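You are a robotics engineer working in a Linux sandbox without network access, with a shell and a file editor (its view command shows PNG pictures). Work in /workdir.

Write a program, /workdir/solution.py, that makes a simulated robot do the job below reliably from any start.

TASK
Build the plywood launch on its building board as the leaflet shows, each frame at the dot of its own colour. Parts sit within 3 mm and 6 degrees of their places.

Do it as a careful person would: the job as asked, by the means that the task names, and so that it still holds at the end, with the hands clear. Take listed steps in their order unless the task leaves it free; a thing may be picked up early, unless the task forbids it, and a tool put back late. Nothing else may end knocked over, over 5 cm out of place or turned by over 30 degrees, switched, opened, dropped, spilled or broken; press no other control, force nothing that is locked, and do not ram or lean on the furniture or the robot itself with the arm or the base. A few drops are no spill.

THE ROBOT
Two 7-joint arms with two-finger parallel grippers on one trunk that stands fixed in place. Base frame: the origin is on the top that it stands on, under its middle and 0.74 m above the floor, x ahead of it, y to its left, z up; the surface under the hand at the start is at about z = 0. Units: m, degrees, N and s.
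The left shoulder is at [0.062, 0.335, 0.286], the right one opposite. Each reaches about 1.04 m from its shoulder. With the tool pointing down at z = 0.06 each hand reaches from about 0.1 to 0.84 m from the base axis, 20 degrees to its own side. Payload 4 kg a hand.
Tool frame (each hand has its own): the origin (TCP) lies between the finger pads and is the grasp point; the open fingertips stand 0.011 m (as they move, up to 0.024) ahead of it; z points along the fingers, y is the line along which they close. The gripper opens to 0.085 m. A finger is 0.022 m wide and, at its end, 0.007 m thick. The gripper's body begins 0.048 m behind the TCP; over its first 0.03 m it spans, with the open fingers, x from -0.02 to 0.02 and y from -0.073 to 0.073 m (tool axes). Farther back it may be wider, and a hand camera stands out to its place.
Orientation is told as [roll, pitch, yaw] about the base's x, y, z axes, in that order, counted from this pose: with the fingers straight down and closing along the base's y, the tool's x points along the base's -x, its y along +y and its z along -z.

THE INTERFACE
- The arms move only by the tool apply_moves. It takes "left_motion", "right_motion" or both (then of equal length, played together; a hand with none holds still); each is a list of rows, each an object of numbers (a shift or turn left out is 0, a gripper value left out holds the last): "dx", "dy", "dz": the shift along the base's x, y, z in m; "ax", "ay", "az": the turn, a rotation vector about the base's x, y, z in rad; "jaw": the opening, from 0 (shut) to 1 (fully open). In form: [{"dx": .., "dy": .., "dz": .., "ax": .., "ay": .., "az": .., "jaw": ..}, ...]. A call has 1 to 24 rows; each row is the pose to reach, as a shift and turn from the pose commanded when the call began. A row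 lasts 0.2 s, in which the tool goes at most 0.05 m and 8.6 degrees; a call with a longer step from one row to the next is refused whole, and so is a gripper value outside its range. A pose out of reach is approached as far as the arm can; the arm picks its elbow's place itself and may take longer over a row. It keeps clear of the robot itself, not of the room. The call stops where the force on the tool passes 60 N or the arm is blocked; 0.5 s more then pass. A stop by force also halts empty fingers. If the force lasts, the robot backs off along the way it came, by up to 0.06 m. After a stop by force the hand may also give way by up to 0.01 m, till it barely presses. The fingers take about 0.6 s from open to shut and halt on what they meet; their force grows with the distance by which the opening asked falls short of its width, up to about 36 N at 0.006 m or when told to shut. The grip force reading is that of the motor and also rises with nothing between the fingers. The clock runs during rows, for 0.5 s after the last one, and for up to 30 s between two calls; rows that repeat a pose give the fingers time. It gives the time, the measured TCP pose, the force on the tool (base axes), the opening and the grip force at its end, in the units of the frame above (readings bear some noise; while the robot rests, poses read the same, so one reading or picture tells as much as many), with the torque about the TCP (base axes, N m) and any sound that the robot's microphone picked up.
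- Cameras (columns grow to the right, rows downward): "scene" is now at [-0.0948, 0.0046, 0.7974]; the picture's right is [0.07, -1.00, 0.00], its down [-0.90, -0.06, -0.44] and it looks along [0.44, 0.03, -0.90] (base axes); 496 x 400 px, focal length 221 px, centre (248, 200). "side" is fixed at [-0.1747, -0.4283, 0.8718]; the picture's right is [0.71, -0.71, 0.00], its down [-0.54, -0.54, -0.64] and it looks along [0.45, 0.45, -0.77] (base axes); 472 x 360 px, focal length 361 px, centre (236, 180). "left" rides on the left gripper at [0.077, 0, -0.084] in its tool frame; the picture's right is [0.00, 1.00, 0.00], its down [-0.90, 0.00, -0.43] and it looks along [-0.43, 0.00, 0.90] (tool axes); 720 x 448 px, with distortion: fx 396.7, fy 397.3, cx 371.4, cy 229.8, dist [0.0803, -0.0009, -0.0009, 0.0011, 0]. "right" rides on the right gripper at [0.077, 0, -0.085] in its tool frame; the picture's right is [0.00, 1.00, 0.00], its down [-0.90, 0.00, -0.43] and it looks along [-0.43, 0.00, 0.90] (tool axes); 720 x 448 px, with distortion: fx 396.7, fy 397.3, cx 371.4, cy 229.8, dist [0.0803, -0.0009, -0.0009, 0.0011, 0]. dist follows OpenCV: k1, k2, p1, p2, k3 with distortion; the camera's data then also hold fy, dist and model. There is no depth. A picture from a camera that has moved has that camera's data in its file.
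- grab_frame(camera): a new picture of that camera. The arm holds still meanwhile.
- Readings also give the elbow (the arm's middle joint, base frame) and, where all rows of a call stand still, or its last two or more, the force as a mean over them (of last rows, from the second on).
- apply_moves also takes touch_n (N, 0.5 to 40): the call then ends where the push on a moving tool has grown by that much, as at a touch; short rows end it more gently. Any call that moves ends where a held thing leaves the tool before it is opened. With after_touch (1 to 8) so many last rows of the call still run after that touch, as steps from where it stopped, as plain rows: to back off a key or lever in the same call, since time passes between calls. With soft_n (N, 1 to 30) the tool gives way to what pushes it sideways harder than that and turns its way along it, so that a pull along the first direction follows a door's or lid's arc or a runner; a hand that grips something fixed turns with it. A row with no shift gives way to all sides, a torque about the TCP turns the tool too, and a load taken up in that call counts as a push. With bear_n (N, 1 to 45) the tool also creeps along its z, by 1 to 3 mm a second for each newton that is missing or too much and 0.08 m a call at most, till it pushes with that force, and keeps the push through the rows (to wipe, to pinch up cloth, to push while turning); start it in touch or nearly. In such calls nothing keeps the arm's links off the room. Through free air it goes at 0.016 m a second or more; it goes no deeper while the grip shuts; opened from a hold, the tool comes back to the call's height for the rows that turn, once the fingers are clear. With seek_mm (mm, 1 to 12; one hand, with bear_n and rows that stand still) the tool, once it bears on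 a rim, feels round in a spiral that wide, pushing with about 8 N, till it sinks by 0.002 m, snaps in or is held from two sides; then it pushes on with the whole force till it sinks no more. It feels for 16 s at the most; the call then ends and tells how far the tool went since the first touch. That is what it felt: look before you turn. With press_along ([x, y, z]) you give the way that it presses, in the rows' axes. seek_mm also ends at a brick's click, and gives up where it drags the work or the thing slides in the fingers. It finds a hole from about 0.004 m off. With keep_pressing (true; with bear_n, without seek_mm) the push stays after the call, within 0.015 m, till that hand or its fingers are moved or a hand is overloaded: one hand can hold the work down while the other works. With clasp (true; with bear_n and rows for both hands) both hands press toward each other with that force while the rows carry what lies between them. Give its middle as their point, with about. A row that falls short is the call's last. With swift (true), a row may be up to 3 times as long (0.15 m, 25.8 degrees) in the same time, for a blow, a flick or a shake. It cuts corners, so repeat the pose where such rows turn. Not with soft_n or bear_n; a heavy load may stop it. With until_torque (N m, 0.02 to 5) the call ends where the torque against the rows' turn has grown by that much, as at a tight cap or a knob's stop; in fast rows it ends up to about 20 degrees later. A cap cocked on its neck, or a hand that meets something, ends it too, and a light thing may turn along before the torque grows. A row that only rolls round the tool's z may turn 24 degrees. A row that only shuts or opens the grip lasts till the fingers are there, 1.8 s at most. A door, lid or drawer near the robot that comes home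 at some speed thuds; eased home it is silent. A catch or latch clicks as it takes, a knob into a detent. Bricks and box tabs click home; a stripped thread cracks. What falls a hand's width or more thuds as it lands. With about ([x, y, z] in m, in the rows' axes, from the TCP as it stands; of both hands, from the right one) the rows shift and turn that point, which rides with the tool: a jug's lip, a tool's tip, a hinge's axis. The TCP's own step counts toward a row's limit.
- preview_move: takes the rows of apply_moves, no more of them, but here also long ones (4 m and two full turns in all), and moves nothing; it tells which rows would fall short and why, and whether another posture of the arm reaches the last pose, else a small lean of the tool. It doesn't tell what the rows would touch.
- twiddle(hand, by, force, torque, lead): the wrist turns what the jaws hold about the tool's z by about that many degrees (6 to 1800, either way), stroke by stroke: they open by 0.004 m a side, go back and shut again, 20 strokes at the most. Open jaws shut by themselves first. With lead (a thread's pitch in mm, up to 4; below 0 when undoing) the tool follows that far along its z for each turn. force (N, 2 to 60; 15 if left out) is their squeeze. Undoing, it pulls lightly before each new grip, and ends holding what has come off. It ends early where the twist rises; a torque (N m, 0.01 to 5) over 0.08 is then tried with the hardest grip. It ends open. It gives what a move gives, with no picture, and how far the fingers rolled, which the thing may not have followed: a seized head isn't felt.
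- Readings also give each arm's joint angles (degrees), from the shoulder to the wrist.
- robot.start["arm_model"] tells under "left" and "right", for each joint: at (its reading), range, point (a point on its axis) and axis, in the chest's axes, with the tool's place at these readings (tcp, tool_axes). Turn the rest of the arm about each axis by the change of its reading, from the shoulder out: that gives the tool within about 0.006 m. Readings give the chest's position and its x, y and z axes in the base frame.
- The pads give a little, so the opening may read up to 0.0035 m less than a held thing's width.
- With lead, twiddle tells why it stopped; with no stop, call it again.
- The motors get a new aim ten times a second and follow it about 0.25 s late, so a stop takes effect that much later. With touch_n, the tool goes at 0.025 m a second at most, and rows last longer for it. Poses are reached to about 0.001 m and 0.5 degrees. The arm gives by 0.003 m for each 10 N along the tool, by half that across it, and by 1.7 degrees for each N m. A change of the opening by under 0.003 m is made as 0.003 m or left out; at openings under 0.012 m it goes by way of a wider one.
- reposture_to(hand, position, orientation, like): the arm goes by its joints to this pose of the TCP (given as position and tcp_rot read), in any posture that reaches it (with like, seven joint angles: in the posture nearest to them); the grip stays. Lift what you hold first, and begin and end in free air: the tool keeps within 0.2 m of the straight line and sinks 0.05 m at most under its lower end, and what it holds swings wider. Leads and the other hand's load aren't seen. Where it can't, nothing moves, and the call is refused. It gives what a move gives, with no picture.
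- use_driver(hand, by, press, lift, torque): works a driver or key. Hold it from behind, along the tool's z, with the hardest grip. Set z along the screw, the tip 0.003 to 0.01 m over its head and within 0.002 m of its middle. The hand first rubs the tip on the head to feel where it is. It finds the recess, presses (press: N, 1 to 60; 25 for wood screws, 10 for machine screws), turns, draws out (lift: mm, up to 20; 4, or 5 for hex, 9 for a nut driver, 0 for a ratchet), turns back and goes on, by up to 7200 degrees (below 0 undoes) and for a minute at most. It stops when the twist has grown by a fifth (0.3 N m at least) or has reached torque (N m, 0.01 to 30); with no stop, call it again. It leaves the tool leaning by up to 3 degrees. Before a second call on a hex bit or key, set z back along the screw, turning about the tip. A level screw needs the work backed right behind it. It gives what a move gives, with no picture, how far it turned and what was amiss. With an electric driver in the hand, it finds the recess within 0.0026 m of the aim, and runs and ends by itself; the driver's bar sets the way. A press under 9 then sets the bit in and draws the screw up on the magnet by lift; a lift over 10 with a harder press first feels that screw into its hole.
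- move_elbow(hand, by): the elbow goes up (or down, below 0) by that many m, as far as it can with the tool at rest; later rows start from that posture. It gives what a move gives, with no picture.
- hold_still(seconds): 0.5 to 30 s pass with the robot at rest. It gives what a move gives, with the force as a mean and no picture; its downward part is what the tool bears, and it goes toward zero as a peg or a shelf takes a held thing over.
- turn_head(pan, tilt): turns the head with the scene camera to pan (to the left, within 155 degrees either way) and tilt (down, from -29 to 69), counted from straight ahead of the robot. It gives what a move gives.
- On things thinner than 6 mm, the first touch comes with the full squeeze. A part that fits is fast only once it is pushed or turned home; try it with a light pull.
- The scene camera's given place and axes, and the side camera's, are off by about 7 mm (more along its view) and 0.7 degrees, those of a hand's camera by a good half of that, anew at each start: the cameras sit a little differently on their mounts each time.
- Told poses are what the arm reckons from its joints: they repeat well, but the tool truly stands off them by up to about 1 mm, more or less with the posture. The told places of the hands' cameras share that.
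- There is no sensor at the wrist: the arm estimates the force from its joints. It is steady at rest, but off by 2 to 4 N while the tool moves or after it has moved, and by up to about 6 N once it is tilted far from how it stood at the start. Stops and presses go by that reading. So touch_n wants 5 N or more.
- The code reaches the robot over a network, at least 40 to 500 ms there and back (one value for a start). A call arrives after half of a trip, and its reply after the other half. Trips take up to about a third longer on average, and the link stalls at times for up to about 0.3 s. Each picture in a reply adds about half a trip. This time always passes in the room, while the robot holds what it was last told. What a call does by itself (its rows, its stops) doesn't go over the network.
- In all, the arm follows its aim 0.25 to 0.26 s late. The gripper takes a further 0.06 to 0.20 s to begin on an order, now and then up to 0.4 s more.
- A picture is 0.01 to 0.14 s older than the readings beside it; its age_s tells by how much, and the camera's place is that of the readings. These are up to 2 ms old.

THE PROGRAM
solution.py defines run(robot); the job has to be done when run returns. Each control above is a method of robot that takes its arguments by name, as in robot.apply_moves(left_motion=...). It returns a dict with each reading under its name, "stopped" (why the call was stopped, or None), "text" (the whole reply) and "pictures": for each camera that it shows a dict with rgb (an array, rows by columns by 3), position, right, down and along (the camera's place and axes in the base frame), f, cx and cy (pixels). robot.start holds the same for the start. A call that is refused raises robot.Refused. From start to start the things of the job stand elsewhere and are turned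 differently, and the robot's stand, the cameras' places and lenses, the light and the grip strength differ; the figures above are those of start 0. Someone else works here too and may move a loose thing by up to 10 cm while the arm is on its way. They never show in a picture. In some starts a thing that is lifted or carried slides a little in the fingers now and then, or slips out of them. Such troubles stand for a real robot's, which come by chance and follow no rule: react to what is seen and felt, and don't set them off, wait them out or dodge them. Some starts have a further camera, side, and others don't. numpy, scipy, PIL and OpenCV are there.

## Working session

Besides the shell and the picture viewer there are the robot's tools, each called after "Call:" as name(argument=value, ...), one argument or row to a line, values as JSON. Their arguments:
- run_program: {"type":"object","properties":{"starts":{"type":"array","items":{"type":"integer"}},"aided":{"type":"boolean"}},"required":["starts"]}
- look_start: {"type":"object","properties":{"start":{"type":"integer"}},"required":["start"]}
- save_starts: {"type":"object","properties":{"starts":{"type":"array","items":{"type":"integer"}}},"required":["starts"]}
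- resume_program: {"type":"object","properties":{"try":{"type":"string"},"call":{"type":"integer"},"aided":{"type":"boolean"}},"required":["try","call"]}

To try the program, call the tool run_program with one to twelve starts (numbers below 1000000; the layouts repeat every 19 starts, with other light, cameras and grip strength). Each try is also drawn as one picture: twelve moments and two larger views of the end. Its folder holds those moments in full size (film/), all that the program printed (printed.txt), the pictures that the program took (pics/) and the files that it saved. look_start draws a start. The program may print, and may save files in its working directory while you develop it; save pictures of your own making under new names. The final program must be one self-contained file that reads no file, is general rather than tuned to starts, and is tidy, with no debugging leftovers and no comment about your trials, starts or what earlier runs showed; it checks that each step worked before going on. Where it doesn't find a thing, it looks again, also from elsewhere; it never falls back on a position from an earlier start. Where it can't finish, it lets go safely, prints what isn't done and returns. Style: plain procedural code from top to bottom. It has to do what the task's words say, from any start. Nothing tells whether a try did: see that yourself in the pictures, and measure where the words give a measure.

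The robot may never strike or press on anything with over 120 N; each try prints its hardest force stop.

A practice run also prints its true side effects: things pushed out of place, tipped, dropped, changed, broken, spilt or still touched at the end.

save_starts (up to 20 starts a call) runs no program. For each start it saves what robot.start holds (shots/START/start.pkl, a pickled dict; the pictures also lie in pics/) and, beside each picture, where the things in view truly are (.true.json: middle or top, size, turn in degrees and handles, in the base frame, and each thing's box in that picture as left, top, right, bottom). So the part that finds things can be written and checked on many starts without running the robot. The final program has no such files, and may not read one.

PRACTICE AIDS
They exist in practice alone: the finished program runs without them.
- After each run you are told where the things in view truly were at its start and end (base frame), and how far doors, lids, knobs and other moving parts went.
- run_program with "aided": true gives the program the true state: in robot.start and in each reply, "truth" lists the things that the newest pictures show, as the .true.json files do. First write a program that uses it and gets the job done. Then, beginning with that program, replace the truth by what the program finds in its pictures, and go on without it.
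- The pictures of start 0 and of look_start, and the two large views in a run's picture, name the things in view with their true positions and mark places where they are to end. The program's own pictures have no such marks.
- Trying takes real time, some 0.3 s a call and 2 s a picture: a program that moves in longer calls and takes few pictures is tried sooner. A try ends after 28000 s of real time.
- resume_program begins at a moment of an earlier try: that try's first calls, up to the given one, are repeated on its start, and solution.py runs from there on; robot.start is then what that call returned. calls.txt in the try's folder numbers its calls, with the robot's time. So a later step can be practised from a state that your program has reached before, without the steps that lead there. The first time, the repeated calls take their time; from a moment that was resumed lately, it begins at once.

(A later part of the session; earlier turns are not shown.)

```bash
cd /workdir; cat p2b_parts.py p3_fit.py p5_see.py
```

```text
# ---------------------------------------------------------------- the kit
# The boat's frame: x to the bow from the red station, y to port, z up from the bench.
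# A part's own frame lies the same way, with its origin under its middle.

STATIONS = {"red": 0, "orange": 50, "yellow": 100, "green": 150, "blue": 200, "purple": 247}
FRAME_WIDTHS = {"red": 70, "orange": 85.2, "yellow": 98.2, "green": 92, "blue": 77, "purple": 46}


def board_shape():
    items = [prism([box(-39.7, 309.7, -64.8, 64.8)], 0, 12)]
    items += [prism([ring(9.8, x, -51.35)], 12.05, 12.05) for x in STATIONS.values()]
    items += [prism([box(x - 0.87, x + 0.87, -39.1, 57.2)], 12.05, 12.05) for x in STATIONS.values()]
    for x in (25, 175, 224):
        for s in (1, -1):
            items.append(along_x([[(s * 2.2, 12), (s * 10.2, 12), (s * 10.2, 27), (s * 3.7, 27), (s * 2.2, 25.5)]], x - 10, x + 10))
    items.append(along_y([[(-15.4, 12), (-15.4, 25.5), (-16.9, 27), (-23.4, 27), (-23.4, 12)]], -10, 10))
    items.append(along_y([[(260.6, 12), (275, 12), (275, 24), (266.5, 24)]], -10, 10))
    return shape(items, 2.5)


def keel_shape():
    top = []
    for x in reversed(STATIONS.values()):
        top += [(x + 4.2, 36), (x + 2.2, 34), (x + 2.2, 18), (x - 2.2, 18), (x - 2.2, 34), (x - 4.2, 36)]
    outline = [(-15, 0), (260, 0), (291, 62), (269, 62), (257, 36)] + top + [(-15, 36)]
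    return shape([along_y([[(x - 138, z) for x, z in outline]], -2, 2)])


def frame_shape(colour):
    w = FRAME_WIDTHS[colour] / 2
    half = [(0, 18), (2.2, 18), (2.2, 2), (4.2, 0), (0.5 * w, 0), (0.84 * w, 18.3), (w, 46.5), (w, 62)]
    if colour != "purple":
        half += [(26.2, 62), (24.2, 60), (24.2, 52), (19.8, 52), (19.8, 60), (17.8, 62)]
    if colour not in ("orange", "blue"):
        half += [(8, 62), (8, 67.5), (6.5, 69)]
    return shape([along_x([mirrored(half)], -2, 2)] + [along_x([ring(10, 0, 43)], x, x) for x in (-2.05, 2.05)])


def deck_shape(edge, middle, slots, extras):
    outline = [(x - middle, y) for x, y in edge] + [(x - middle, -y) for x, y in reversed(edge)]
    return shape([prism([outline] + [box(x - middle - 2.8, x - middle + 2.8, -8.6, 8.6) for x in slots], 0, 4)] + extras)


def wheelhouse_shape():
    items = [prism([box(-25, 25, -22, 22), box(-22, 22, -19, 19)], 0, 44)]
    items += [along_x([box(y - 5.6, y + 5.6, 24.5, 38)], 25.05, 25.05) for y in (-13.5, 0, 13.5)]
    items += [along_y([box(x - 6, x + 6, z, 38)], y, y) for y in (-22.05, 22.05) for x, z in ((15, 24.5), (0, 24.5), (-15, 3.5))]
    return shape(items)


def keel_rack_shape():
    return shape([prism([box(-110, 110, -60, 60)], 0, 4)]
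                 + [prism([box(x - 8, x + 8, y + s * 2.8, y + s * 6.6)], 4, 22) for x in (-80, 80) for y in (-45, 0, 45) for s in (1, -1)], 2.5)


def frame_rack_shape():
    return shape([prism([box(-74, 74, -94.5, 94.5)], 0, 4)]
                 + [prism([box(x + s * 3.5, x + s * 6.7, y - 22, y + 22)], 4, 14) for x in (-52.5, 0, 52.5) for y in (-65, 65) for s in (1, -1)], 2.5)


SHAPES = {
    "board": board_shape(),
    "keel rack": keel_rack_shape(),
    "frame rack": frame_rack_shape(),
    "mast stand": shape([prism([ring(14)], 0, 4), prism([ring(7)], 4, 22)]),
    "leaflet": shape([prism([box(-210, 210, 0, 305.5)], 0, 0, turn("x", 60.2))], 4),
    "leaflet stand": shape([], unseen=[along_x([[(0, 0), (152, 265), (304, 0)]], -210, 210)]),
    "next kit": shape([prism([box(553, 760, -52, 142)], 0, 15), prism([box(600, 642, 55, 135)], 0, 70),
                       prism([box(566, 658, -50, -14)], 0, 45), prism([box(590, 760, 170, 205)], 0, 20)]
                      + [prism([box(532, 548, y, y + 85)], 0, 0.2) for y in range(-360, 490, 85)], 6),
    "keel": keel_shape(),
    **{colour + " frame": frame_shape(colour) for colour in STATIONS},
    "saddle": shape([along_x([mirrored([(0, 14), (2.25, 14), (2.25, 2), (4.25, 0), (11.8, 0), (11.8, 22)])], -19.9, 19.9),
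                     prism([box(-19.9, 19.9, -11.8, 11.8)], 14, 14)]),
    "stringer": shape([along_y([mirrored([(103, 5), (105.5, 0), (113, 0), (113, 15)])], -2, 2)]),
    "aft deck": deck_shape([(-15, 35), (0, 37.5), (50, 45.6), (100, 52), (124, 52)], 54.5, (0, 100),
                           [prism([box(-12.4, 33.4, -15.9, 15.9)], 4, 17.5), prism([ring(6, 10.5)], 17.5, 31.5),
                            prism([ring(2.5, -39.5, 24)], 4, 15.3), prism([ring(2.5, -39.5, -24)], 4, 15.3)]),
    "fore deck": deck_shape([(126, 52), (150, 50.2), (200, 42.7), (247, 27.2), (293.3, 3)], 209.5, (150, 247),
                            [prism([box(-40.1, 3.1, -18.6, 18.6)], 4, 16.5)]),
    "wheelhouse": wheelhouse_shape(),
    "roof": shape([prism([box(-28.5, 28.5, -25.5, 25.5)], 7, 10), prism([box(-21.5, 21.5, -18.5, 18.5)], 0, 7),
                   prism([ring(7.8), ring(3.3)], 10, 23.5)]),
    "funnel": shape([prism([ring(12), ring(6.4)], 0, 41.7), prism([ring(12)], 30, 30)]),
    "bollard": shape([prism([ring(6.9)], 12.7, 16), prism([ring(5.85)], 0, 12.7)], 1),
    "mast": shape([prism([ring(4.3)], 70.2, 77.4), prism([ring(2.9)], 0, 70.2)], 1),
}

# The parts in the leaflet's order, with their places (mm).
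BUILD = ([("keel", 138, 0, 12)] + [(colour + " frame", x, 0, 12) for colour, x in STATIONS.items()]
         + [("saddle", 75, 0, 34), ("saddle", 125, 0, 34), ("stringer", 100, -22, 59), ("stringer", 100, 22, 59),
            ("aft deck", 54.5, 0, 74), ("fore deck", 209.5, 0, 74), ("funnel", 65, 0, 92), ("wheelhouse", 191, 0, 78),
            ("roof", 191, 0, 115), ("bollard", 15, -24, 78), ("bollard", 15, 24, 78), ("mast", 191, 0, 127)])

# For each part: the turn after which it is the same (0: any), how far (mm) above its place it is clear of the boat and
# how far above it it begins to fit in, and the part that it sits on, where that one has some play.
FITS = {
    "keel": (360, 15, 15, None), **{colour + " frame": (180, 36, 36, None) for colour in STATIONS},
    "saddle": (180, 47, 14, None), "stringer": (180, 15, 15, None), "aft deck": (360, 7, 7, None), "fore deck": (360, 7, 7, None),
    "funnel": (0, 14, 14, "aft deck"), "wheelhouse": (360, 14, 14, "fore deck"), "roof": (180, 7, 7, "wheelhouse"),
    "bollard": (0, 12, 12, "aft deck"), "mast": (0, 12, 12, "roof"),
}

# Where a part is gripped: the place of the fingertips (mm), the closing line's turn from y (None: any),
# the part's width there (mm), and a cost for the less handy grips.
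GRIPS = {
    "keel": [(-13, 0, 22, 0, 4, 0), (37, 0, 22, 0, 4, 1), (-63, 0, 22, 0, 4, 2)],
    **{colour + " frame": [(0, 0, 46, 90, 4, 0), (0, 0, 55, 90, 4, 0.8), (0, 14, 48, 90, 4, 1.5), (0, -14, 48, 90, 4, 1.5)] for colour in STATIONS},
    "saddle": [(0, 0, 8, 0, 23.8, 0), (0, 0, 15, 0, 23.8, 1), (0, 0, 15, 90, 39.8, 1)],
    "stringer": [(x, 0, 7, 0, 4, abs(x) / 40) for x in (25, -25, 0, 50, -50, 75, -75)],
    "aft deck": [(10.5, 0, 6.5, 0, 31.8, 0), (10.5, 0, 6.5, 90, 45.8, 0.5)],
    "fore deck": [(-18.5, 0, 6.5, 0, 37.2, 0), (-18.5, 0, 6.5, 90, 43.2, 0.5)],
    "wheelhouse": [(0, 0, 22, 0, 44, 0), (0, 0, 22, 90, 50, 0.3)],
    "roof": [(0, 0, 12, None, 15.6, 0.3), (0, 0, 3, 0, 51, 0), (0, 0, 3, 90, 57, 0.2)],
    "funnel": [(0, 0, 20, None, 24, 0)],
    "bollard": [(0, 0, 4, None, 14, 0), (0, 0, 9, None, 14, 1.5)],
    "mast": [(0, 0, 62, None, 8.6, 0)],
}

# Opposite faces by which a part can be pinched however it lies: the axis across them, their places on it (mm)
# and, where they taper, by how much they may fall short of these.
PINCHES = {
    "keel": [("y", -2, 2), ("z", 0, 36)],
    **{colour + " frame": [("x", -2, 2), ("y", -width / 2, width / 2), ("z", 0, 62), ("z", 0, 69)] for colour, width in FRAME_WIDTHS.items()},
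    "saddle": [("x", -19.9, 19.9), ("y", -11.8, 11.8), ("z", 0, 22)],
    "stringer": [("y", -2, 2), ("z", 5, 15)],
    "aft deck": [("x", -12.4, 33.4), ("y", -15.9, 15.9), ("y", -38.4, 38.4, 2), ("z", 0, 4), ("z", 0, 17.5)],
    "fore deck": [("x", -40.1, 3.1), ("y", -18.6, 18.6), ("y", -34, 34, 3), ("z", 0, 4), ("z", 0, 16.5)],
    "wheelhouse": [("x", -25, 25), ("y", -22, 22), ("z", 0, 44)],
    "roof": [("x", -28.5, 28.5), ("x", -21.5, 21.5), ("x", -7.8, 7.8), ("y", -25.5, 25.5), ("y", -18.5, 18.5), ("y", -7.8, 7.8), ("z", 0, 10)],
    "funnel": [("y", -12, 12), ("z", 0, 41.7)],
    "bollard": [("y", -6.9, 6.9), ("y", -5.85, 5.85), ("z", 0, 16)],
    "mast": [("y", -4.3, 4.3), ("y", -2.9, 2.9)],
}


# ---------------------------------------------------------------- the hand

TOOL_DOWN = pose(rotation=np.diag([-1.0, 1.0, -1.0]))
CAMERA_MOUNT = pose((0.077, 0, -0.0845), np.array([[0, -0.90183, -0.43209], [1, 0, 0], [0, -0.43209, 0.90183]]))
FULL_OPENING = 0.085


def fingertip(opening):
    """How far the fingertips stand ahead of the TCP."""
    return np.sqrt(0.05715 ** 2 - (opening / 2 - 0.006) ** 2) - 0.033


def hand_boxes(opening):
    """The hand as boxes (x0, x1, y0, y1, z0, z1) in the tool's frame, in mm; those that its camera can see come first."""
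    y, tip = opening / 2 / MM, fingertip(opening) / MM
    finger = [(-11, 11, y, y + 7, tip - 38, tip), (-11, 11, y, y + 13, tip - 40, tip - 6),
              (-14, 14, y, y + 30, tip - 58, tip - 39), (-19.5, 19.5, y - 1, y + 13, -70, tip - 48),
              (-14, 14, y + 13, 60 + y / 3, -80, tip - 56)]
    return np.array(finger + [(a, b, -d, -c, e, f) for a, b, c, d, e, f in finger]
                    + [(-20, 20, -42, 42, -100, -48), (-38, 38, -38, 38, -170, -96), (-56, -32, -20, 20, -124, -81),
                       (38, 98, -22, 22, -130, -81), (30, 80, -46, 46, -175, -128)])


def hand_shape(opening, boxes=10):
    return shape([], unseen=[prism([box(a - 1, b + 1, c - 0.3, d + 0.3)], e, f + 1) for a, b, c, d, e, f in hand_boxes(opening)[:boxes]])


def hand_corners(opening):
    return hand_boxes(opening)[:, [(x, y, z) for x in (0, 1) for y in (2, 3) for z in (4, 5)]].reshape(-1, 3) * MM


@functools.cache
def hand_edges(opening):
    """Points along the edges of the hand's boxes."""
    pairs = [(a, a + bit) for a in range(8) for bit in (1, 2, 4) if not a & bit]
    return np.concatenate([np.linspace(corners[a], corners[b], int(length(corners[b] - corners[a]) / 0.005) + 2)
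                           for corners in hand_corners(opening).reshape(-1, 8, 3) for a, b in pairs])


# ---------------------------------------------------------------- fitting shapes to the edges in pictures

def edges_in_view(view, model, T, screens):
    """The numbers of a shape's edge points that the view shows, their pixels and the directions across them."""
    eye = view["pose"][:3, 3]
    points = carry(T, model["points"])
    sight = carry(inv(T), eye) - model["points"]
    outline = (model["sides"][0] * sight).sum(1) * (model["sides"][1] * sight).sum(1) <= 0
    pixels = project(view, points)
    along = project(view, carry(T, model["points"] + MM * model["tangents"])) - pixels
    seen = np.flatnonzero(outline & in_picture(view, pixels, 5) & (np.linalg.norm(along, axis=1) * np.linalg.norm(sight, axis=1) > 0.2 * MM * view["K"][0, 0]))
    seen = seen[~hidden(eye, points[seen], [(model, T)] + view["screens"] + list(screens))]
    return seen, pixels[seen], unit(along[seen])[:, ::-1] * [1, -1]


def slopes(view):
    if "slopes" not in view:
        smooth = cv2.GaussianBlur(np.sqrt(view["rgb"].astype(np.float32) + 8) * 20, (0, 0), 0.7)
        view["slopes"] = [cv2.Scharr(smooth, -1, dx, 1 - dx, scale=1 / 32) for dx in (1, 0)]
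    return view["slopes"]


def edge_strength(view, pixels, across, offsets):
    """How strong an edge, lying as expected, is at each offset across each pixel."""
    along = across[:, ::-1] * [1, -1]
    line = pixels[:, None] + offsets[:, None] * across[:, None]
    gx, gy = [sum(sample(slope, line + k * along[:, None]) for k in (-1.5, 0, 1.5)) / 3 for slope in slopes(view)]
    normal = np.linalg.norm(gx * across[:, :1, None] + gy * across[:, 1:, None], axis=2)
    askew = np.linalg.norm(gx * along[:, :1, None] + gy * along[:, 1:, None], axis=2)
    return np.maximum(normal - askew, 0)


def linearise(shots, x, offsets, screens, most):
    """Edge strengths across all seen points, and how far (pixels) each point moves across its edge with each unknown."""
    strengths, rates = [np.zeros((0, len(offsets)))], [np.zeros((0, len(x)))]
    for view, model, place in shots:
        seen, pixels, across = edges_in_view(view, model, place(x), screens)
        keep = np.unique(np.linspace(0, len(seen) - 1, min(len(seen), most)).astype(int))
        if len(keep):
            points, pixels, across = model["points"][seen[keep]], pixels[keep], across[keep]
            strengths.append(edge_strength(view, pixels, across, offsets))
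            rates.append(np.stack([((project(view, carry(place(x + d), points)) - pixels) * across).sum(1) / 1e-5
                                   for d in 1e-5 * np.eye(len(x))], 1))
    return np.concatenate(strengths), np.concatenate(rates)


def search(shots, x, ranges, screens):
    """The best values of the unknowns on a grid that reaches so far about x."""
    offsets = np.arange(-80.0, 81.0)
    strength, rates = linearise(shots, x, offsets, screens, 500 // len(shots))
    if len(rates) < 10:
        return x
    sweeps = np.percentile(abs(rates), 85, axis=0) * ranges
    step = 1.0
    while np.prod(2 * np.ceil(sweeps / step) + 1) > 30000:
        step *= 1.15
    axes = [np.linspace(-r, r, 2 * int(n) + 1) if n else [0.0] for r, n in zip(ranges, np.ceil(sweeps / step))]
    grid = np.stack(np.meshgrid(*axes), -1).reshape(-1, len(x))
    merit = cv2.dilate((strength / (strength + 6)).astype(np.float32), np.ones((1, 2 * int(step / 2) + 1)))
    merit = cv2.GaussianBlur(merit, (7, 1), 0.4 * step)
    merit[:, [0, -1]] = 0
    total = np.zeros(len(grid))
    for row, rate in zip(merit, rates):
        total += row[np.clip(grid @ rate + 80.5, 0, 160).astype(int)]
    return x + grid[np.argmax(total * (1 - 0.03 * ((grid / np.maximum(ranges, 1e-9)) ** 2).sum(1)))]


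def fit(shots, spreads, ranges=None, screens=(), x=None):
    """Finds the unknowns x that lay shapes on their edges. A shot is (view, shape, function from x to the shape's pose).

    Returns x, the share of the seen edge points that lie on an edge, and their number."""
    spreads = np.array(spreads, float)
    x = np.zeros(len(spreads)) if x is None else x
    if ranges is not None:
        for part in (1, 0.3):
            x = search(shots, x, np.array(ranges, float) * part, screens)
    offsets = np.arange(-4, 4.01, 0.25)
    for reach in (2.0, 1.3, 1.0, 0.8):
        strength, rates = linearise(shots, x, offsets, screens, 700)
        if len(rates) < 10:
            return x, 0.0, len(rates)
        strength = cv2.GaussianBlur(strength, (7, 1), 1.3)
        peak = (strength[:, 1:-1] >= strength[:, :-2]) & (strength[:, 1:-1] > strength[:, 2:])
        best = 1 + np.argmax(peak * np.sqrt(strength[:, 1:-1]) * np.exp(-0.5 * (offsets[1:-1] / reach) ** 2), 1)
        a, b, c = [strength[np.arange(len(best)), best + k] for k in (-1, 0, 1)]
        found = offsets[best] + 0.25 * np.clip((a - c) / np.minimum(2 * (a - 2 * b + c), -1e-6), -0.5, 0.5)
        trust = peak.any(1) * b ** 2 / (b ** 2 + 16)
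        step = np.zeros(len(x))
        for _ in range(6):
            weight = trust / (1 + ((found - rates @ step) / (0.6 * reach)) ** 2)
            step = np.linalg.solve(rates.T @ (rates * weight[:, None]) + np.diag(spreads ** -2.0),
                                   rates.T @ (weight * found) - x / spreads ** 2)
        x = x + step
    return x, float(np.mean((abs(found - rates @ step) < 1.0) & (trust > 0.3))), len(rates)


# ---------------------------------------------------------------- pictures

def as_view(camera, picture):
    u, _, v = np.linalg.svd(np.array([picture["right"], picture["down"], picture["along"]], float).T)
    view = {"camera": camera, "rgb": np.ascontiguousarray(picture["rgb"], np.uint8), "told": pose(picture["position"], u @ v),
            "K": np.array([[picture["f"], 0, picture["cx"]], [0, picture.get("fy", picture["f"]), picture["cy"]], [0, 0, 1.0]]),
            "dist": np.array(picture.get("dist", np.zeros(5)), float), "screens": []}
    view["pose"] = view["told"] @ cell["mount"].get(camera, np.eye(4))
    return view


def blocked_pixels(view):
    """Where a hand's picture shows the robot, a leaflet or the room instead of the mat and what is on it."""
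    hand, eye = view["camera"], view["pose"][:3, 3]
    h, w = view["rgb"].shape[:2]
    d = unit(rays(view, np.stack(np.meshgrid(np.arange(4, w, 8), np.arange(4, h, 8)), -1)))
    end = np.minimum(eye[2] / np.maximum(-d[:, 2], 1e-3), 1.0)
    ground = carry(inv(cell["board"]), eye + end[:, None] * d)
    far, hit = np.full(len(d), 0.05), (end > 0.99) | (ground[:, 0] < -0.42) | (abs(ground[:, 1] - 0.065) > 0.42)
    for _ in range(30):
        points = eye + far[:, None] * d
        room = np.minimum(np.minimum(to_furniture(points), to_robot(points, hand)), to_column(points, hand))
        hit |= room < 0.001
        far = np.minimum(far + np.maximum(room, 0.006), end)
    mask = cv2.resize(hit.reshape(-1, len(range(4, w, 8))).astype(np.uint8), (w, h), interpolation=cv2.INTER_NEAREST)
    return grown(mask | silhouette(view, view["screens"]), 3)


def take_picture(camera):
    view = as_view(camera, cell["robot"].grab_frame(camera=camera)["pictures"][camera])
    view["n"] = DEV.get("pics", 0)  # DEV
    if camera in HANDS:
        view["tool"] = view["told"] @ inv(CAMERA_MOUNT)
        view["opening"] = opening(camera)
        view["screens"] = [(hand_shape(opening(camera)), view["tool"])]
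        view["blocked"] = blocked_pixels(view)
    return view


def looking_at(point, distance, yaw, lean):
    """The tool's pose that puts the point in the middle of its camera's picture."""
    T = upright((0, 0, 0), yaw, lean)
    return pose(point - carry(T @ CAMERA_MOUNT, (0, 0, distance))) @ T


def spot_board(view):
    """How well the head's picture shows a bright oblong of the board's size with green mat on all sides, and its rough pose."""
    rgb = view["rgb"].astype(np.float32)
    light = np.minimum(rgb.min(2) / np.percentile(rgb.min(2), 99.5), 1)
    green = np.clip((rgb[..., 1] / (rgb[..., 0] + 1) - 1.08) / 0.2, 0, 1)
    grid = np.stack(np.meshgrid(np.arange(-0.7, 0.7, 0.003), np.arange(-0.4, 0.4, 0.003), [0.0]), -1)[:, :, 0]
    best = (-1, None)
    for yaw in range(-130, -49, 2):
        places = carry(shift(0.33, 0, 0.012) @ turn("z", yaw), grid)
        pixels = project(view, places)
        bright, mat = sample(light, pixels), sample(green, pixels)
        sides = [np.roll(cv2.blur(mat, size), sign * far, axis) for size, far, axis in (((115, 5), 25, 0), ((5, 41), 62, 1)) for sign in (1, -1)]
        sides = np.sqrt(np.maximum(sides, 0))
        merit = (cv2.blur(bright - mat, (115, 41)) + 0.7 * sides.mean(0) + 0.3 * sides.min(0))[28:-28, 65:-65]
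        at = np.unravel_index(np.argmax(merit), merit.shape)
        if merit[at] > best[0]:
            best = (merit[at], pose(places[28:, 65:][at] * [1, 1, 0]) @ turn("z", yaw) @ shift(-0.135))
            DEV["merit"] = (merit, places[28:-28, 65:-65])  # DEV
    return best


def calibrate(hand, views):
    """Finds how the hand's camera sits on its mount, and the board's pose, from pictures of the board."""
    board, model = cell["board"], SHAPES["board"]
    flat, share, _ = fit([(views[0], model, lambda x: board @ shift(0.135) @ nudge(np.r_[x[:3], 0, 0, x[3]]) @ shift(-0.135))],
                         [0.03, 0.03, 0.007, 0.04], [0.036, 0.036, 0.008, 0.05])
    board = board @ shift(0.135) @ nudge(np.r_[flat[:3], 0, 0, flat[3]]) @ shift(-0.135)
    seen = []
    for view in views:
        x, share, count = fit([(view, model, lambda x: board @ shift(0.135) @ nudge(x) @ shift(-0.135))],
                              [0.015] * 3 + [0.02] * 3, [0.018, 0.018, 0.006, 0, 0, 0.012])
        if share > 0.5 and count > 150:
            seen.append((view["told"], inv(view["pose"]) @ board @ shift(0.135) @ nudge(x) @ shift(-0.135), view))
    if len(seen) < 2:
        raise Trouble(f"the {hand} camera didn't see the board well")
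    board = pose(board[:3, 3] * [1, 1, 0], board[:3, :3])
    spreads = np.array([0.005] * 3 + [0.006] * 3 + [0.03, 0.03, 0.0003, 0.0005, 0.0005, 0.04])
    corners = np.array([(x, y, 0.012) for x in (-0.04, 0.31) for y in (-0.065, 0.065)])

    def misses(x):
        return np.concatenate([(carry(told @ nudge(x[:6]) @ T, corners) - carry(board @ nudge(x[6:]), corners)).ravel() / 0.0007
                               for told, T, _ in seen] + [x / spreads])

    result = least_squares(misses, np.zeros(12), x_scale=spreads)
    cell["mount"][hand] = nudge(result.x[:6])
    return board @ nudge(result.x[6:])
```

```bash
cd /workdir; cat p6_find.py p6b_fallen.py
```

```text
# ---------------------------------------------------------------- finding things

# Lowest and highest redness, blueness and lightness: logarithms, with grey at 0 and the mat's lightness at 0.
COLOURS = {
    "wood": ((0.08, -0.65, -9), (0.5, -0.1, 9)), "brown": ((0.08, -0.65, -9), (0.6, -0.1, 0.2)),
    "red": ((0.45, -0.3, -9), (9, 0.25, 9)), "orange": ((0.15, -9, 0.1), (0.8, -0.3, 9)),
    "yellow": ((-0.1, -9, 0), (0.25, -0.5, 9)), "green": ((-9, -9, 0.1), (-0.25, -0.26, 9)),
    "blue": ((-9, 0.22, -9), (0, 9, 9)), "purple": ((0.1, 0.22, -9), (9, 9, 9)),
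    "light": ((-0.15, -0.12, -0.1), (0.12, 0.15, 9)), "black": ((-0.22, -0.14, -9), (0.15, 0.15, 0.05)),
    "not green": ((-0.25, -9, -9), (9, 9, 9)),
}

# The redness and blueness of the frames' dots.
DOTS = {"red": (1.0, -0.16), "orange": (0.48, -0.65), "yellow": (0.18, -1.2), "green": (-0.45, -0.5), "blue": (-0.36, 0.58), "purple": (0.5, 0.63)}

# For a thing that stands upright: its top's colour and height (mm), and the turn after which its outline is the same.
LOOKS = {
    "keel rack": ("not green", 4, 180), "frame rack": ("not green", 4, 180),
    "keel": ("wood", 30, 360), "stringer": ("brown", 12, 180),
    **{colour + " frame": (colour, 62, 180) for colour in STATIONS},
    "aft deck": ("wood", 4, 360), "fore deck": ("wood", 4, 360), "roof": ("red", 10, 180), "wheelhouse": ("light", 44, 180),
    "saddle": ("light", 22, 180), "funnel": ("black", 42, 0), "bollard": ("black", 15, 0), "mast": ("light", 76, 0),
}


def tints(view):
    if "tints" not in view:
        rgb = cv2.GaussianBlur(view["rgb"].astype(np.float32), (0, 0), 0.7) + 2
        mat = (rgb[..., 1] > 1.2 * rgb[..., 0]) & (rgb[..., 1] > 1.03 * rgb[..., 2]) & (view["blocked"] == 0)
        if mat.mean() > 0.03:
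            cell["mat"][view["camera"]] = np.median(rgb[mat], 0)
        r, g, b = np.moveaxis(np.log(rgb / cell["mat"][view["camera"]]), -1, 0)
        view["tints"] = np.dstack([r - g - 0.46, b - g - 0.19, g])
    return view["tints"]


def plan_view(views, colour, known, middle, reach, step, z):
    """A map from above of how much the level z shows the colour (1) or doesn't (-1), in all the views."""
    size = tuple(8 * int(2 * r / step / 8 + 1) for r in reach)
    x, y = np.meshgrid(*[m - r + (np.arange(n // 8) * 8 + 3.5) * step for m, r, n in zip(middle, reach, size)])
    places = np.stack([x, y, np.full(x.shape, z)], -1)
    total, weight, worst = np.zeros(size[::-1]), np.zeros(size[::-1]), np.ones(size[::-1])
    for view, taken in zip(views, known):
        pixels = cv2.resize(project(view, places).astype(np.float32), size)
        both = np.dstack([np.where(cv2.inRange(tints(view), *COLOURS[colour]), 1, -1) * (taken == 0), taken == 0]).astype(np.float32)
        shows, seen = np.moveaxis(cv2.remap(both, pixels, None, cv2.INTER_LINEAR), -1, 0)
        total, weight, worst = total + shows, weight + seen, np.minimum(worst, shows + 1 - seen)
    return (np.minimum(weight, 1) * (0.7 * total / np.maximum(weight, 1e-6) + 0.3 * worst)).astype(np.float32)


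def likely_places(kind, rest, views, known, middle, reach):
    """The best few (merit, pose) at which the outline of the thing, resting so, fits the colours in the views."""
    colour, top, period = LOOKS[kind]
    step = 0.003 if kind.endswith(("rack", "deck")) else 0.0015
    chart = plan_view(views, colour, known, middle, reach, step, carry(rest, (0, 0, top * MM))[2])
    radius = np.linalg.norm(carry(rest, SHAPES[kind]["points"])[:, :2], axis=1).max()
    half = int(radius / step) + 6
    merit, yaws = np.full(chart.shape, -9.0), np.zeros(chart.shape)
    for yaw in np.linspace(0, period, 1 + int(np.radians(period) * radius / step / 2), endpoint=False):
        T = turn("z", yaw) @ rest
        fine = paint(np.zeros((6 * half + 3,) * 2, np.uint8), SHAPES[kind]["solids"][:1], lambda p: 3 * (carry(T, p)[:, :2] / step + half) + 1)
        inside, around = [cv2.resize(m.astype(np.float32), (2 * half + 1,) * 2, interpolation=cv2.INTER_AREA)
                          for m in (fine, grown(fine, 11) - grown(fine, 3))]
        match = cv2.filter2D(chart, -1, 0.6 * inside / inside.sum() - 0.4 * around / around.sum(), borderType=cv2.BORDER_CONSTANT)
        yaws[match > merit] = yaw
        merit = np.maximum(merit, match)
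    places = []
    while len(places) < 4 and merit.max() > 0.3:
        r, c = np.unravel_index(np.argmax(merit), merit.shape)
        T = shift(*(middle[:2] - reach + step * np.array([c, r]))) @ turn("z", yaws[r, c]) @ rest
        places.append((merit[r, c], T))
        taken = paint(np.zeros(merit.shape, np.uint8), SHAPES[kind]["solids"][:1], lambda p: (carry(T, p)[:, :2] - middle[:2] + reach) / step)
        taken[r, c] = 1
        merit[grown(taken, 4) > 0] = -9
    return places


def settle(kind, T, views, screens, ranges):
    """A resting thing's pose, fitted to its edges, and the share of them that the views show."""
    model = SHAPES[kind]
    views = [view for view in views if len(edges_in_view(view, model, T, screens)[0]) > 20]
    if not views:
        return T, 0.0
    spreads = np.maximum(ranges, [0, 0, 0.0004, 0.003, 0.003, 1e-6])
    level = pose(T[:3, 3]) @ turn("z", heading(T))

    def place(x):
        return level @ nudge(x) @ inv(level) @ T

    x, share, _ = fit([(view, model, place) for view in views], spreads, ranges, screens)
    return place(x), share


def leeway(kind):
    """How far a thing may lie from a first guess, along and about its axes."""
    if kind == "stringer":
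        return np.array([0.012, 0.003, 0.007, 0, 0.06, 0.02])
    if kind == "keel":
        return np.array([0.025, 0.004, 0, 0, 0, 0.015])
    return np.array([0.005, 0.005, 0, 0, 0, 0.04 if LOOKS[kind][2] else 0])


def bow_first(T, views, screens):
    """How clearly the views show the wheelhouse's dark windows and doors as at this pose (below 0: as turned round)."""
    dark = np.array([(25.1, y, 31) for y in (-13.5, 0, 13.5)] + [(-15, y, z) for y in (-22.1, 22.1) for z in (9, 16)]) * MM
    contrast = 0
    for view in views:
        for way, sign in ((T, -1), (T @ turn("z", 180), 1)):
            points, wall = carry(way, dark), carry(way, dark * [1, 1, 0] + [0, 0, 0.041])
            pixels = project(view, np.stack([points, wall]))
            seen = in_picture(view, pixels, 2).all(0) & (np.linalg.norm(pixels[0] - pixels[1], axis=1) > 500 * np.linalg.norm(points - wall, axis=1))
            for places in (points, wall):
                seen &= ~hidden(view["pose"][:3, 3], places, [(SHAPES["wheelhouse"], T)] + view["screens"] + screens)
            lightness = sample(tints(view), pixels)[..., 2]
            contrast += sign * np.minimum(lightness[0] - lightness[1], 0)[seen].sum()
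    return contrast


def wrong_dot(kind, T, views, screens):
    """Whether the thing is a frame and the views show a dot of another colour than its own at this pose."""
    shades = []
    for view, side in itertools.product(views, (1, -1) if kind.endswith("frame") else ()):
        eye, points = view["pose"][:3, 3], carry(T, np.array([(2.1 * side, y, z) for y, z in ring(7.3, 0, 43)]) * MM)
        if side * T[:3, 0] @ unit(eye - points[0]) > 0.25 and length(eye - points[0]) < 0.55:
            pixels = project(view, points)
            seen = in_picture(view, pixels, 3) & ~hidden(eye, points, screens + view["screens"])
            shades += list(sample(tints(view), pixels[None])[0, seen, :2])
    return len(shades) > 10 and min(DOTS, key=lambda colour: length(np.median(shades, 0) - DOTS[colour])) != kind.split()[0]


def find(kind, views, rests, others, middle, reach, slots=()):
    """Looks for a thing in the pictures, within reach (x, y) of the middle and in the slots; gives its pose and how sure that is."""
    masked = others + (cell["fixtures"] if LOOKS[kind][0] in ("light", "black", "not green") else [])
    known = [view["blocked"] | grown(silhouette(view, masked), 1) for view in views]
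    places = [place for rest in rests for place in likely_places(kind, rest, views, known, middle, np.array(reach))]
    places = sorted(places, key=lambda place: -place[0])[:4] + [(0.4, T) for T in slots]
    if kind == "keel":
        places = places[:2] + [(merit, T @ turn("z", 180)) for merit, T in places[:2]]
    best, sure = None, 0.0
    for merit, T in places:
        if merit > sure:
            T, share = settle(kind, T, views, others + cell["fixtures"], leeway(kind))
            if merit * share > sure and not wrong_dot(kind, T, views, others):
                best, sure = T, merit * share
    return best, sure


# ---------------------------------------------------------------- finding a part that may lie any way round

# Mean and spread of redness, blueness and lightness.
PAINTS = {
    "mat": ((-0.47, -0.19, -0.1), (0.08, 0.05, 0.35)), "cream": ((0.06, -0.07, 0.6), (0.05, 0.04, 0.3)),
    "shade": ((0.12, -0.21, -0.6), (0.06, 0.09, 0.5)), "grey": ((0, 0.04, 0.05), (0.04, 0.03, 0.35)),
    "ply": ((0.18, -0.31, 0.3), (0.06, 0.08, 0.55)), "planks": ((0.34, -0.47, -0.05), (0.07, 0.1, 0.45)),
    "white": ((0, -0.04, 0.2), (0.07, 0.06, 0.55)), "sheen": ((-0.18, -0.1, -0.45), (0.1, 0.05, 0.3)),
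    "black": ((-0.08, -0.06, -0.9), (0.16, 0.11, 0.55)), "ochre": ((0.46, -1.3, -0.3), (0.1, 0.5, 0.45)),
    **{colour: ((*dot, 0), (0.17, 0.22, 0.55)) for colour, dot in DOTS.items()}, "red": ((1.1, 0, -0.6), (0.3, 0.12, 0.6)),
}
PAINTED = {
    "board": ["cream", "shade"], "keel rack": ["grey"], "frame rack": ["grey"], "mast stand": ["grey"], "next kit": list(PAINTS),
    "keel": ["ply"], **{colour + " frame": ["ply", colour] for colour in STATIONS}, "saddle": ["white", "sheen"],
    "stringer": ["planks"], "aft deck": ["planks", "white"], "fore deck": ["planks", "white"], "wheelhouse": ["white", "black"],
    "roof": ["red"], "funnel": ["ochre", "black"], "bollard": ["black"], "mast": ["planks", "white"],
}
# The height (mm) and paint of a spot that tells a part's ends apart.
MARKS = {**{colour + " frame": (43, colour) for colour in STATIONS}, "funnel": (38, "black"), "mast": (74, "white")}
SURFACES = ("board", "keel rack", "frame rack", "aft deck", "fore deck")
LEVELS = (0, 4, 12, 78)  # The heights (mm) of the mat, the racks, the board and the decks.


def likeness(view, paints):
    """For each pixel, the logarithm of how likely it is that one of the paints looks so."""
    logs = [-0.5 * length((tints(view) - mean) / spread) ** 2 - np.log(spread).sum() for mean, spread in np.float32([PAINTS[p] for p in paints])]
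    return functools.reduce(np.maximum, logs, 0.5)


def framed(view, area, gap):
    """The pixels of an area that lie on sharp edges, or between two that are less than the gap apart."""
    fine, coarse = [np.hypot(*np.gradient(cv2.GaussianBlur(tints(view)[..., 2], (0, 0), blur))) for blur in (0.7, 2.5)]
    sharp = (cv2.blur(fine - coarse, (2, 2)) > 0.015) & area
    return cv2.morphologyEx(sharp.astype(np.uint8), cv2.MORPH_CLOSE, np.ones((int(gap) | 1,) * 2)) > 0


def fresh_edges(view, others):
    """For each pixel, the edge there as a vector at twice its angle; none where the other things have edges."""
    known = np.zeros_like(view["blocked"])
    for model, T in others:
        known[tuple(np.round(edges_in_view(view, model, T, others)[1]).astype(int).T[::-1])] = 1
    gx, gy = slopes(view)
    twice = np.dstack([(gy * gy - gx * gx).sum(2), -2 * (gx * gy).sum(2)])
    return twice * ((grown(known, 2) == 0) / (length(twice) + 60))[..., None]


def evidence(view, kind, others):
    """Maps of whether a pixel shows the part (1) or what would else be there (-1), the same for its mark, and the fresh edges."""
    own, behind = likeness(view, PAINTED[kind]), likeness(view, ["mat"])
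    lowest = np.full(own.shape, -1.0)
    for model, T in others:
        [name], body = [name for name in SHAPES if SHAPES[name] is model], silhouette(view, [(model, T)])
        if body.any():
            near = grown(body, 2) > 0
            behind[near], lowest[near] = np.maximum(behind, likeness(view, PAINTED[name] + ["grey"] * (name == "board")))[near], 0
        if body.any() and name in SURFACES:
            top, rest = [silhouette(view, [({"solids": solids}, T)]) for solids in (model["solids"][:1], model["solids"][1:])]
            bare = grown(rest | (1 - top), 2) == 0
            behind[bare], lowest[bare] = likeness(view, [paint for paint in PAINTED[name] if paint != "white"])[bare], -1
            if kind == "saddle" and name.endswith("rack"):
                inner = (grown(rest | (1 - top), 5) | view["blocked"]) == 0
                sharp = framed(view, inner, 0.022 * view["K"][0, 0] / view["pose"][2, 3])
                behind[bare] = (own + np.where(sharp, -3, 1.5) * inner)[bare]
    mark = likeness(view, [MARKS[kind][1]]) if kind in MARKS else own
    rest = likeness(view, PAINTED[kind][:1])
    charts = np.dstack([np.clip((own - behind) / 3, lowest, 1), np.clip((mark - np.maximum(behind, rest)) / 3, lowest, 1), fresh_edges(view, others)])
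    charts[view["blocked"] > 0] = 0
    charts[[0, 1, 2, -1]] = charts[:, [0, -1]] = 0
    return charts.astype(np.float32)


@functools.cache
def probes(kind):
    """From a part's middle: points spread through it, points of its mark, directions, and for each pairs of points along its outline."""
    model, random, points, outlines = SHAPES[kind], np.random.default_rng(0), [], []
    for solid in model["solids"]:
        low, high = np.r_[solid["from"].min(0), solid["z"][0]], np.r_[solid["from"].max(0), solid["z"][1]]
        inside = random.uniform(low, high, (int(4e6 * np.sort(high - low)[1:].prod()) + 100, 3))
        points.append(carry(inv(solid["into"]), inside[within(solid, inside[:, :2])]))
    body, centre = random.permutation(np.concatenate(points)), middle_of(model)
    mark = random.permutation(body[np.argsort(length(body - MARKS.get(kind, [0])[0] * MM * UP))[:len(body) // 12]])
    sights = np.array([carry(turn("z", 137.5 * k), (np.sqrt(1 - z * z), 0, z)) for k, z in enumerate(np.linspace(-1, 1, 160))])
    for sight in sights:
        across, eye = np.cross(model["tangents"], sight), centre + 5 * sight
        hits = [hidden(eye, 2 * (model["points"] + side * MM * unit(across)) - eye, [(model, np.eye(4))]) for side in (0.3, -0.3)]
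        shares = np.cumsum(length(across) * (hits[0] != hits[1]))
        chosen = np.searchsorted(shares, (0.3 + 0.618 * np.arange(50)) % 1 * shares[-1])
        outlines.append(model["points"][chosen] + np.array([0, MM])[:, None, None] * model["tangents"][chosen])
    return body[:100] - centre, mark[:6] - centre, sights, np.array(outlines) - centre


def support(kind, views, charts, R, p, count):
    """For rows of rotations and places of a part's middle, how well the evidence in the views bears them out."""
    (body, mark, sights, outlines), total = probes(kind), 0
    sides = unit(body.std(0).prod() / body.std(0))
    places = np.r_[body[:count], mark] @ R.transpose(0, 2, 1) + p[:, None]
    for view, chart in zip(views, charts):
        sight = np.einsum("nij,ni->nj", R, unit(view["pose"][:3, 3] - p))
        inside = sample(chart, project(view, places))
        covered = inside[:, :count, 0].mean(1) + WM * (kind in MARKS) * inside[:, count:, 1].mean(1)
        pairs = outlines[np.argmax(sight @ sights.T, 1), :, :count // 2].swapaxes(0, 1)
        pixels, ends = project(view, pairs @ R.transpose(0, 2, 1) + p[:, None])
        (u, v), edges = np.moveaxis(unit(ends - pixels), -1, 0), sample(chart, pixels)
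        outlined = (edges[..., 2] * (u * u - v * v) + edges[..., 3] * 2 * u * v).mean(1)
        total = total + length(sight * sides) * covered + np.sqrt(length(sight * sides)) * WE * outlined
    return total / len(views)


WM, WE = 0.3, 2.0


def likely_poses(kind, views, charts, middle, reach):
    """(Pose, whether it lies on a face) of the distinct poses that the evidence bears out best, by a random search.

    They are kept in families: the leaning ones, and one for each side that may be up."""
    random, model, points = np.random.default_rng(len(views)), SHAPES[kind], probes(kind)[0]
    centre = middle_of(model)
    corners = model["points"][ConvexHull(model["points"]).vertices] - centre
    radius = length(corners).max()
    axes = [np.arange(m - r, m + r, 0.005) for m, r in zip(middle, reach)] + [np.arange(0.003, 0.15, 0.007)]
    cells = np.stack(np.meshgrid(*axes), -1).reshape(-1, len(axes[2]), 3)
    coarse, medium, fine = [[cv2.GaussianBlur(chart, (0, 0), blur) for chart in charts] for blur in (3, 1.8, 0.8)]
    seen = sum(sample(chart, project(view, cells)) for view, chart in zip(views, coarse))
    merit = np.maximum(seen[..., 0], 1e-3).astype(float).ravel() ** 5
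    count = 32000
    faces, ways = ConvexHull(corners).equations, unit(random.normal(size=(count, 3)))
    ups = -faces[np.argmax(ways @ faces[:, :3].T / -faces[:, 3], 1), :3]
    family = (np.arange(count) % 2) * (1 + np.argmax(np.c_[ups, -ups], 1))
    ups = unit(ups + random.normal(size=(count, 3)) * ((family == 0) * random.uniform(0, 0.6, count))[:, None])
    ahead = unit(np.cross(ups, random.normal(size=(count, 3))))
    R = np.stack([ahead, np.cross(ups, ahead), ups], 1)
    p = cells.reshape(-1, 3)[random.choice(len(merit), count, p=merit / merit.sum())] - np.einsum("nij,nj->ni", R, random.choice(points, count))

    def score(R, p, charts, count):
        p[:, 2] = np.maximum(p[:, 2], -(R[:, 2] @ corners.T).min(1))
        return support(kind, views, charts, R, p, count)

    for size, keep, step, maps in ((30, 2400, 0.006, coarse), (50, 600, 0.004, medium), (100, 180, 0.002, fine)):
        merit = score(R, p, maps, size)
        order = np.argsort(-merit)
        best = np.concatenate([order[family[order] == k][:keep // (6 if k else 2)] for k in range(7)])
        R, p, family, merit = R[best], p[best], family[best], merit[best]
        for _ in range(int(1200 / keep ** 0.5)):
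            moves = random.normal(size=(len(p), 6)) * step * random.uniform(0, 1, (len(p), 6)) ** 2 * 2
            moves[family > 0, 3:5] = 0
            about = Rotation.from_rotvec(moves[:, 3:] / radius).as_matrix()
            spin = (family == 0)[:, None] * random.normal(size=p.shape) * step * 30 * (points.std(0) / points.std(0).max()) ** 4
            R1, p1 = about @ R @ Rotation.from_rotvec(spin).as_matrix(), p + moves[:, :3]
            tried = score(R1, p1, maps, size)
            better = tried > merit
            R[better], p[better], merit[better] = R1[better], p1[better], tried[better]
    period, poses, marks, quota = FITS[kind][0], [], [], [8] + [3] * 6
    for k in np.argsort(-merit):
        x, z = R[k, :, 0], R[k, :, 2]
        mark = np.r_[p[k] / 0.01, 3 * z, 3 * x * (period == 360), 2 * np.outer(x, x).ravel() * (period == 180), 2 * (family[k] > 0)]
        if merit[k] > 0.5 * merit.max() > 0 and quota[family[k]] and all(length(mark - seen) > 1 for seen in marks):
            quota[family[k]] -= 1
            marks.append(mark)
            poses.append((pose(p[k], R[k]) @ pose(-centre), family[k] > 0))
    return poses


def refine(kind, T, views, screens, flat, leeway):
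    """A part's pose fitted to its edges in all six ways, the share of the edge points that the views show, and their number."""
    model = SHAPES[kind]
    about = T @ pose(middle_of(model))
    size = np.ptp(model["points"], axis=0) / 2
    turns = leeway / np.sqrt(size @ size - size ** 2) * [1, 1, FITS[kind][0] > 0]
    if flat:
        about, turns = pose(about[:3, 3]), np.array([0, 0, leeway / length(size)])

    def place(x):
        return about @ nudge(x) @ inv(about) @ T

    ranges = np.r_[[leeway] * 3, turns]
    found = place(fit([(view, model, place) for view in views], np.maximum(ranges, 0.002), ranges, screens)[0])
    shares, counts = np.array([fit([(view, model, lambda x: pose(x) @ found)], [0.0005] * 3, None, screens)[1:] for view in views]).T
    return found, shares @ counts / max(counts.sum(), 1), counts.sum()


def find_fallen(kind, views, others, middle, reach, guesses):
    """Looks for a part, lying in any way, within reach (x, y) of the middle and at the guessed poses.

    Gives its pose and the share of its edges that the views show."""
    model, charts = SHAPES[kind], [evidence(view, kind, others) for view in views]
    size, centre = np.ptp(model["points"], axis=0), pose(middle_of(model))

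    def judge(T, flat):
        T, share, count = refine(kind, T, views, others, flat, 0.003)
        [borne] = support(kind, views, charts, T[None, :3, :3], (T @ centre)[None, :3, 3], 100)
        worth = max(borne, 0) ** 2 * count * max(share - 0.3, 0) ** 2 * (1 + 0.1 * flat)
        DEV.setdefault("tried", []).append((worth, borne, share, count, flat, T))  # DEV
        return worth, T, flat, share * (borne > 0)

    tried = [judge(T, flat) for T, flat in likely_poses(kind, views, charts, middle, reach) + [(T, False) for T in guesses]]
    _, T, flat, _ = max(tried, key=lambda item: item[0])
    for k, axis in enumerate("xyz"):
        square = np.ptp(np.delete(size, k)) < 0.007
        tried += [judge(T @ centre @ turn(axis, angle) @ inv(centre), flat) for angle in ((90, 180, 270) if square else (180,))]
    _, T, _, share = max(tried + [judge(T, False)], key=lambda item: item[0])
    return T, share


def laid_flat(kind, T):
    """The pose at which a part lies with a face on a level surface, if there is one very near this pose."""
    points = carry(T, SHAPES[kind]["points"])
    normals, centre = ConvexHull(points).equations[:, :3], pose(points.mean(0))
    down = normals[np.argmin(normals[:, 2])]
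    laid = centre @ nudge(np.r_[0, 0, 0, np.cross(down, -UP)]) @ inv(centre)
    drops = np.array(LEVELS) * MM - carry(laid, points)[:, 2].min()
    laid = shift(z=drops[np.argmin(abs(drops))]) @ laid
    return laid @ T if length(carry(laid, points) - points).max() < 0.0022 else None
```

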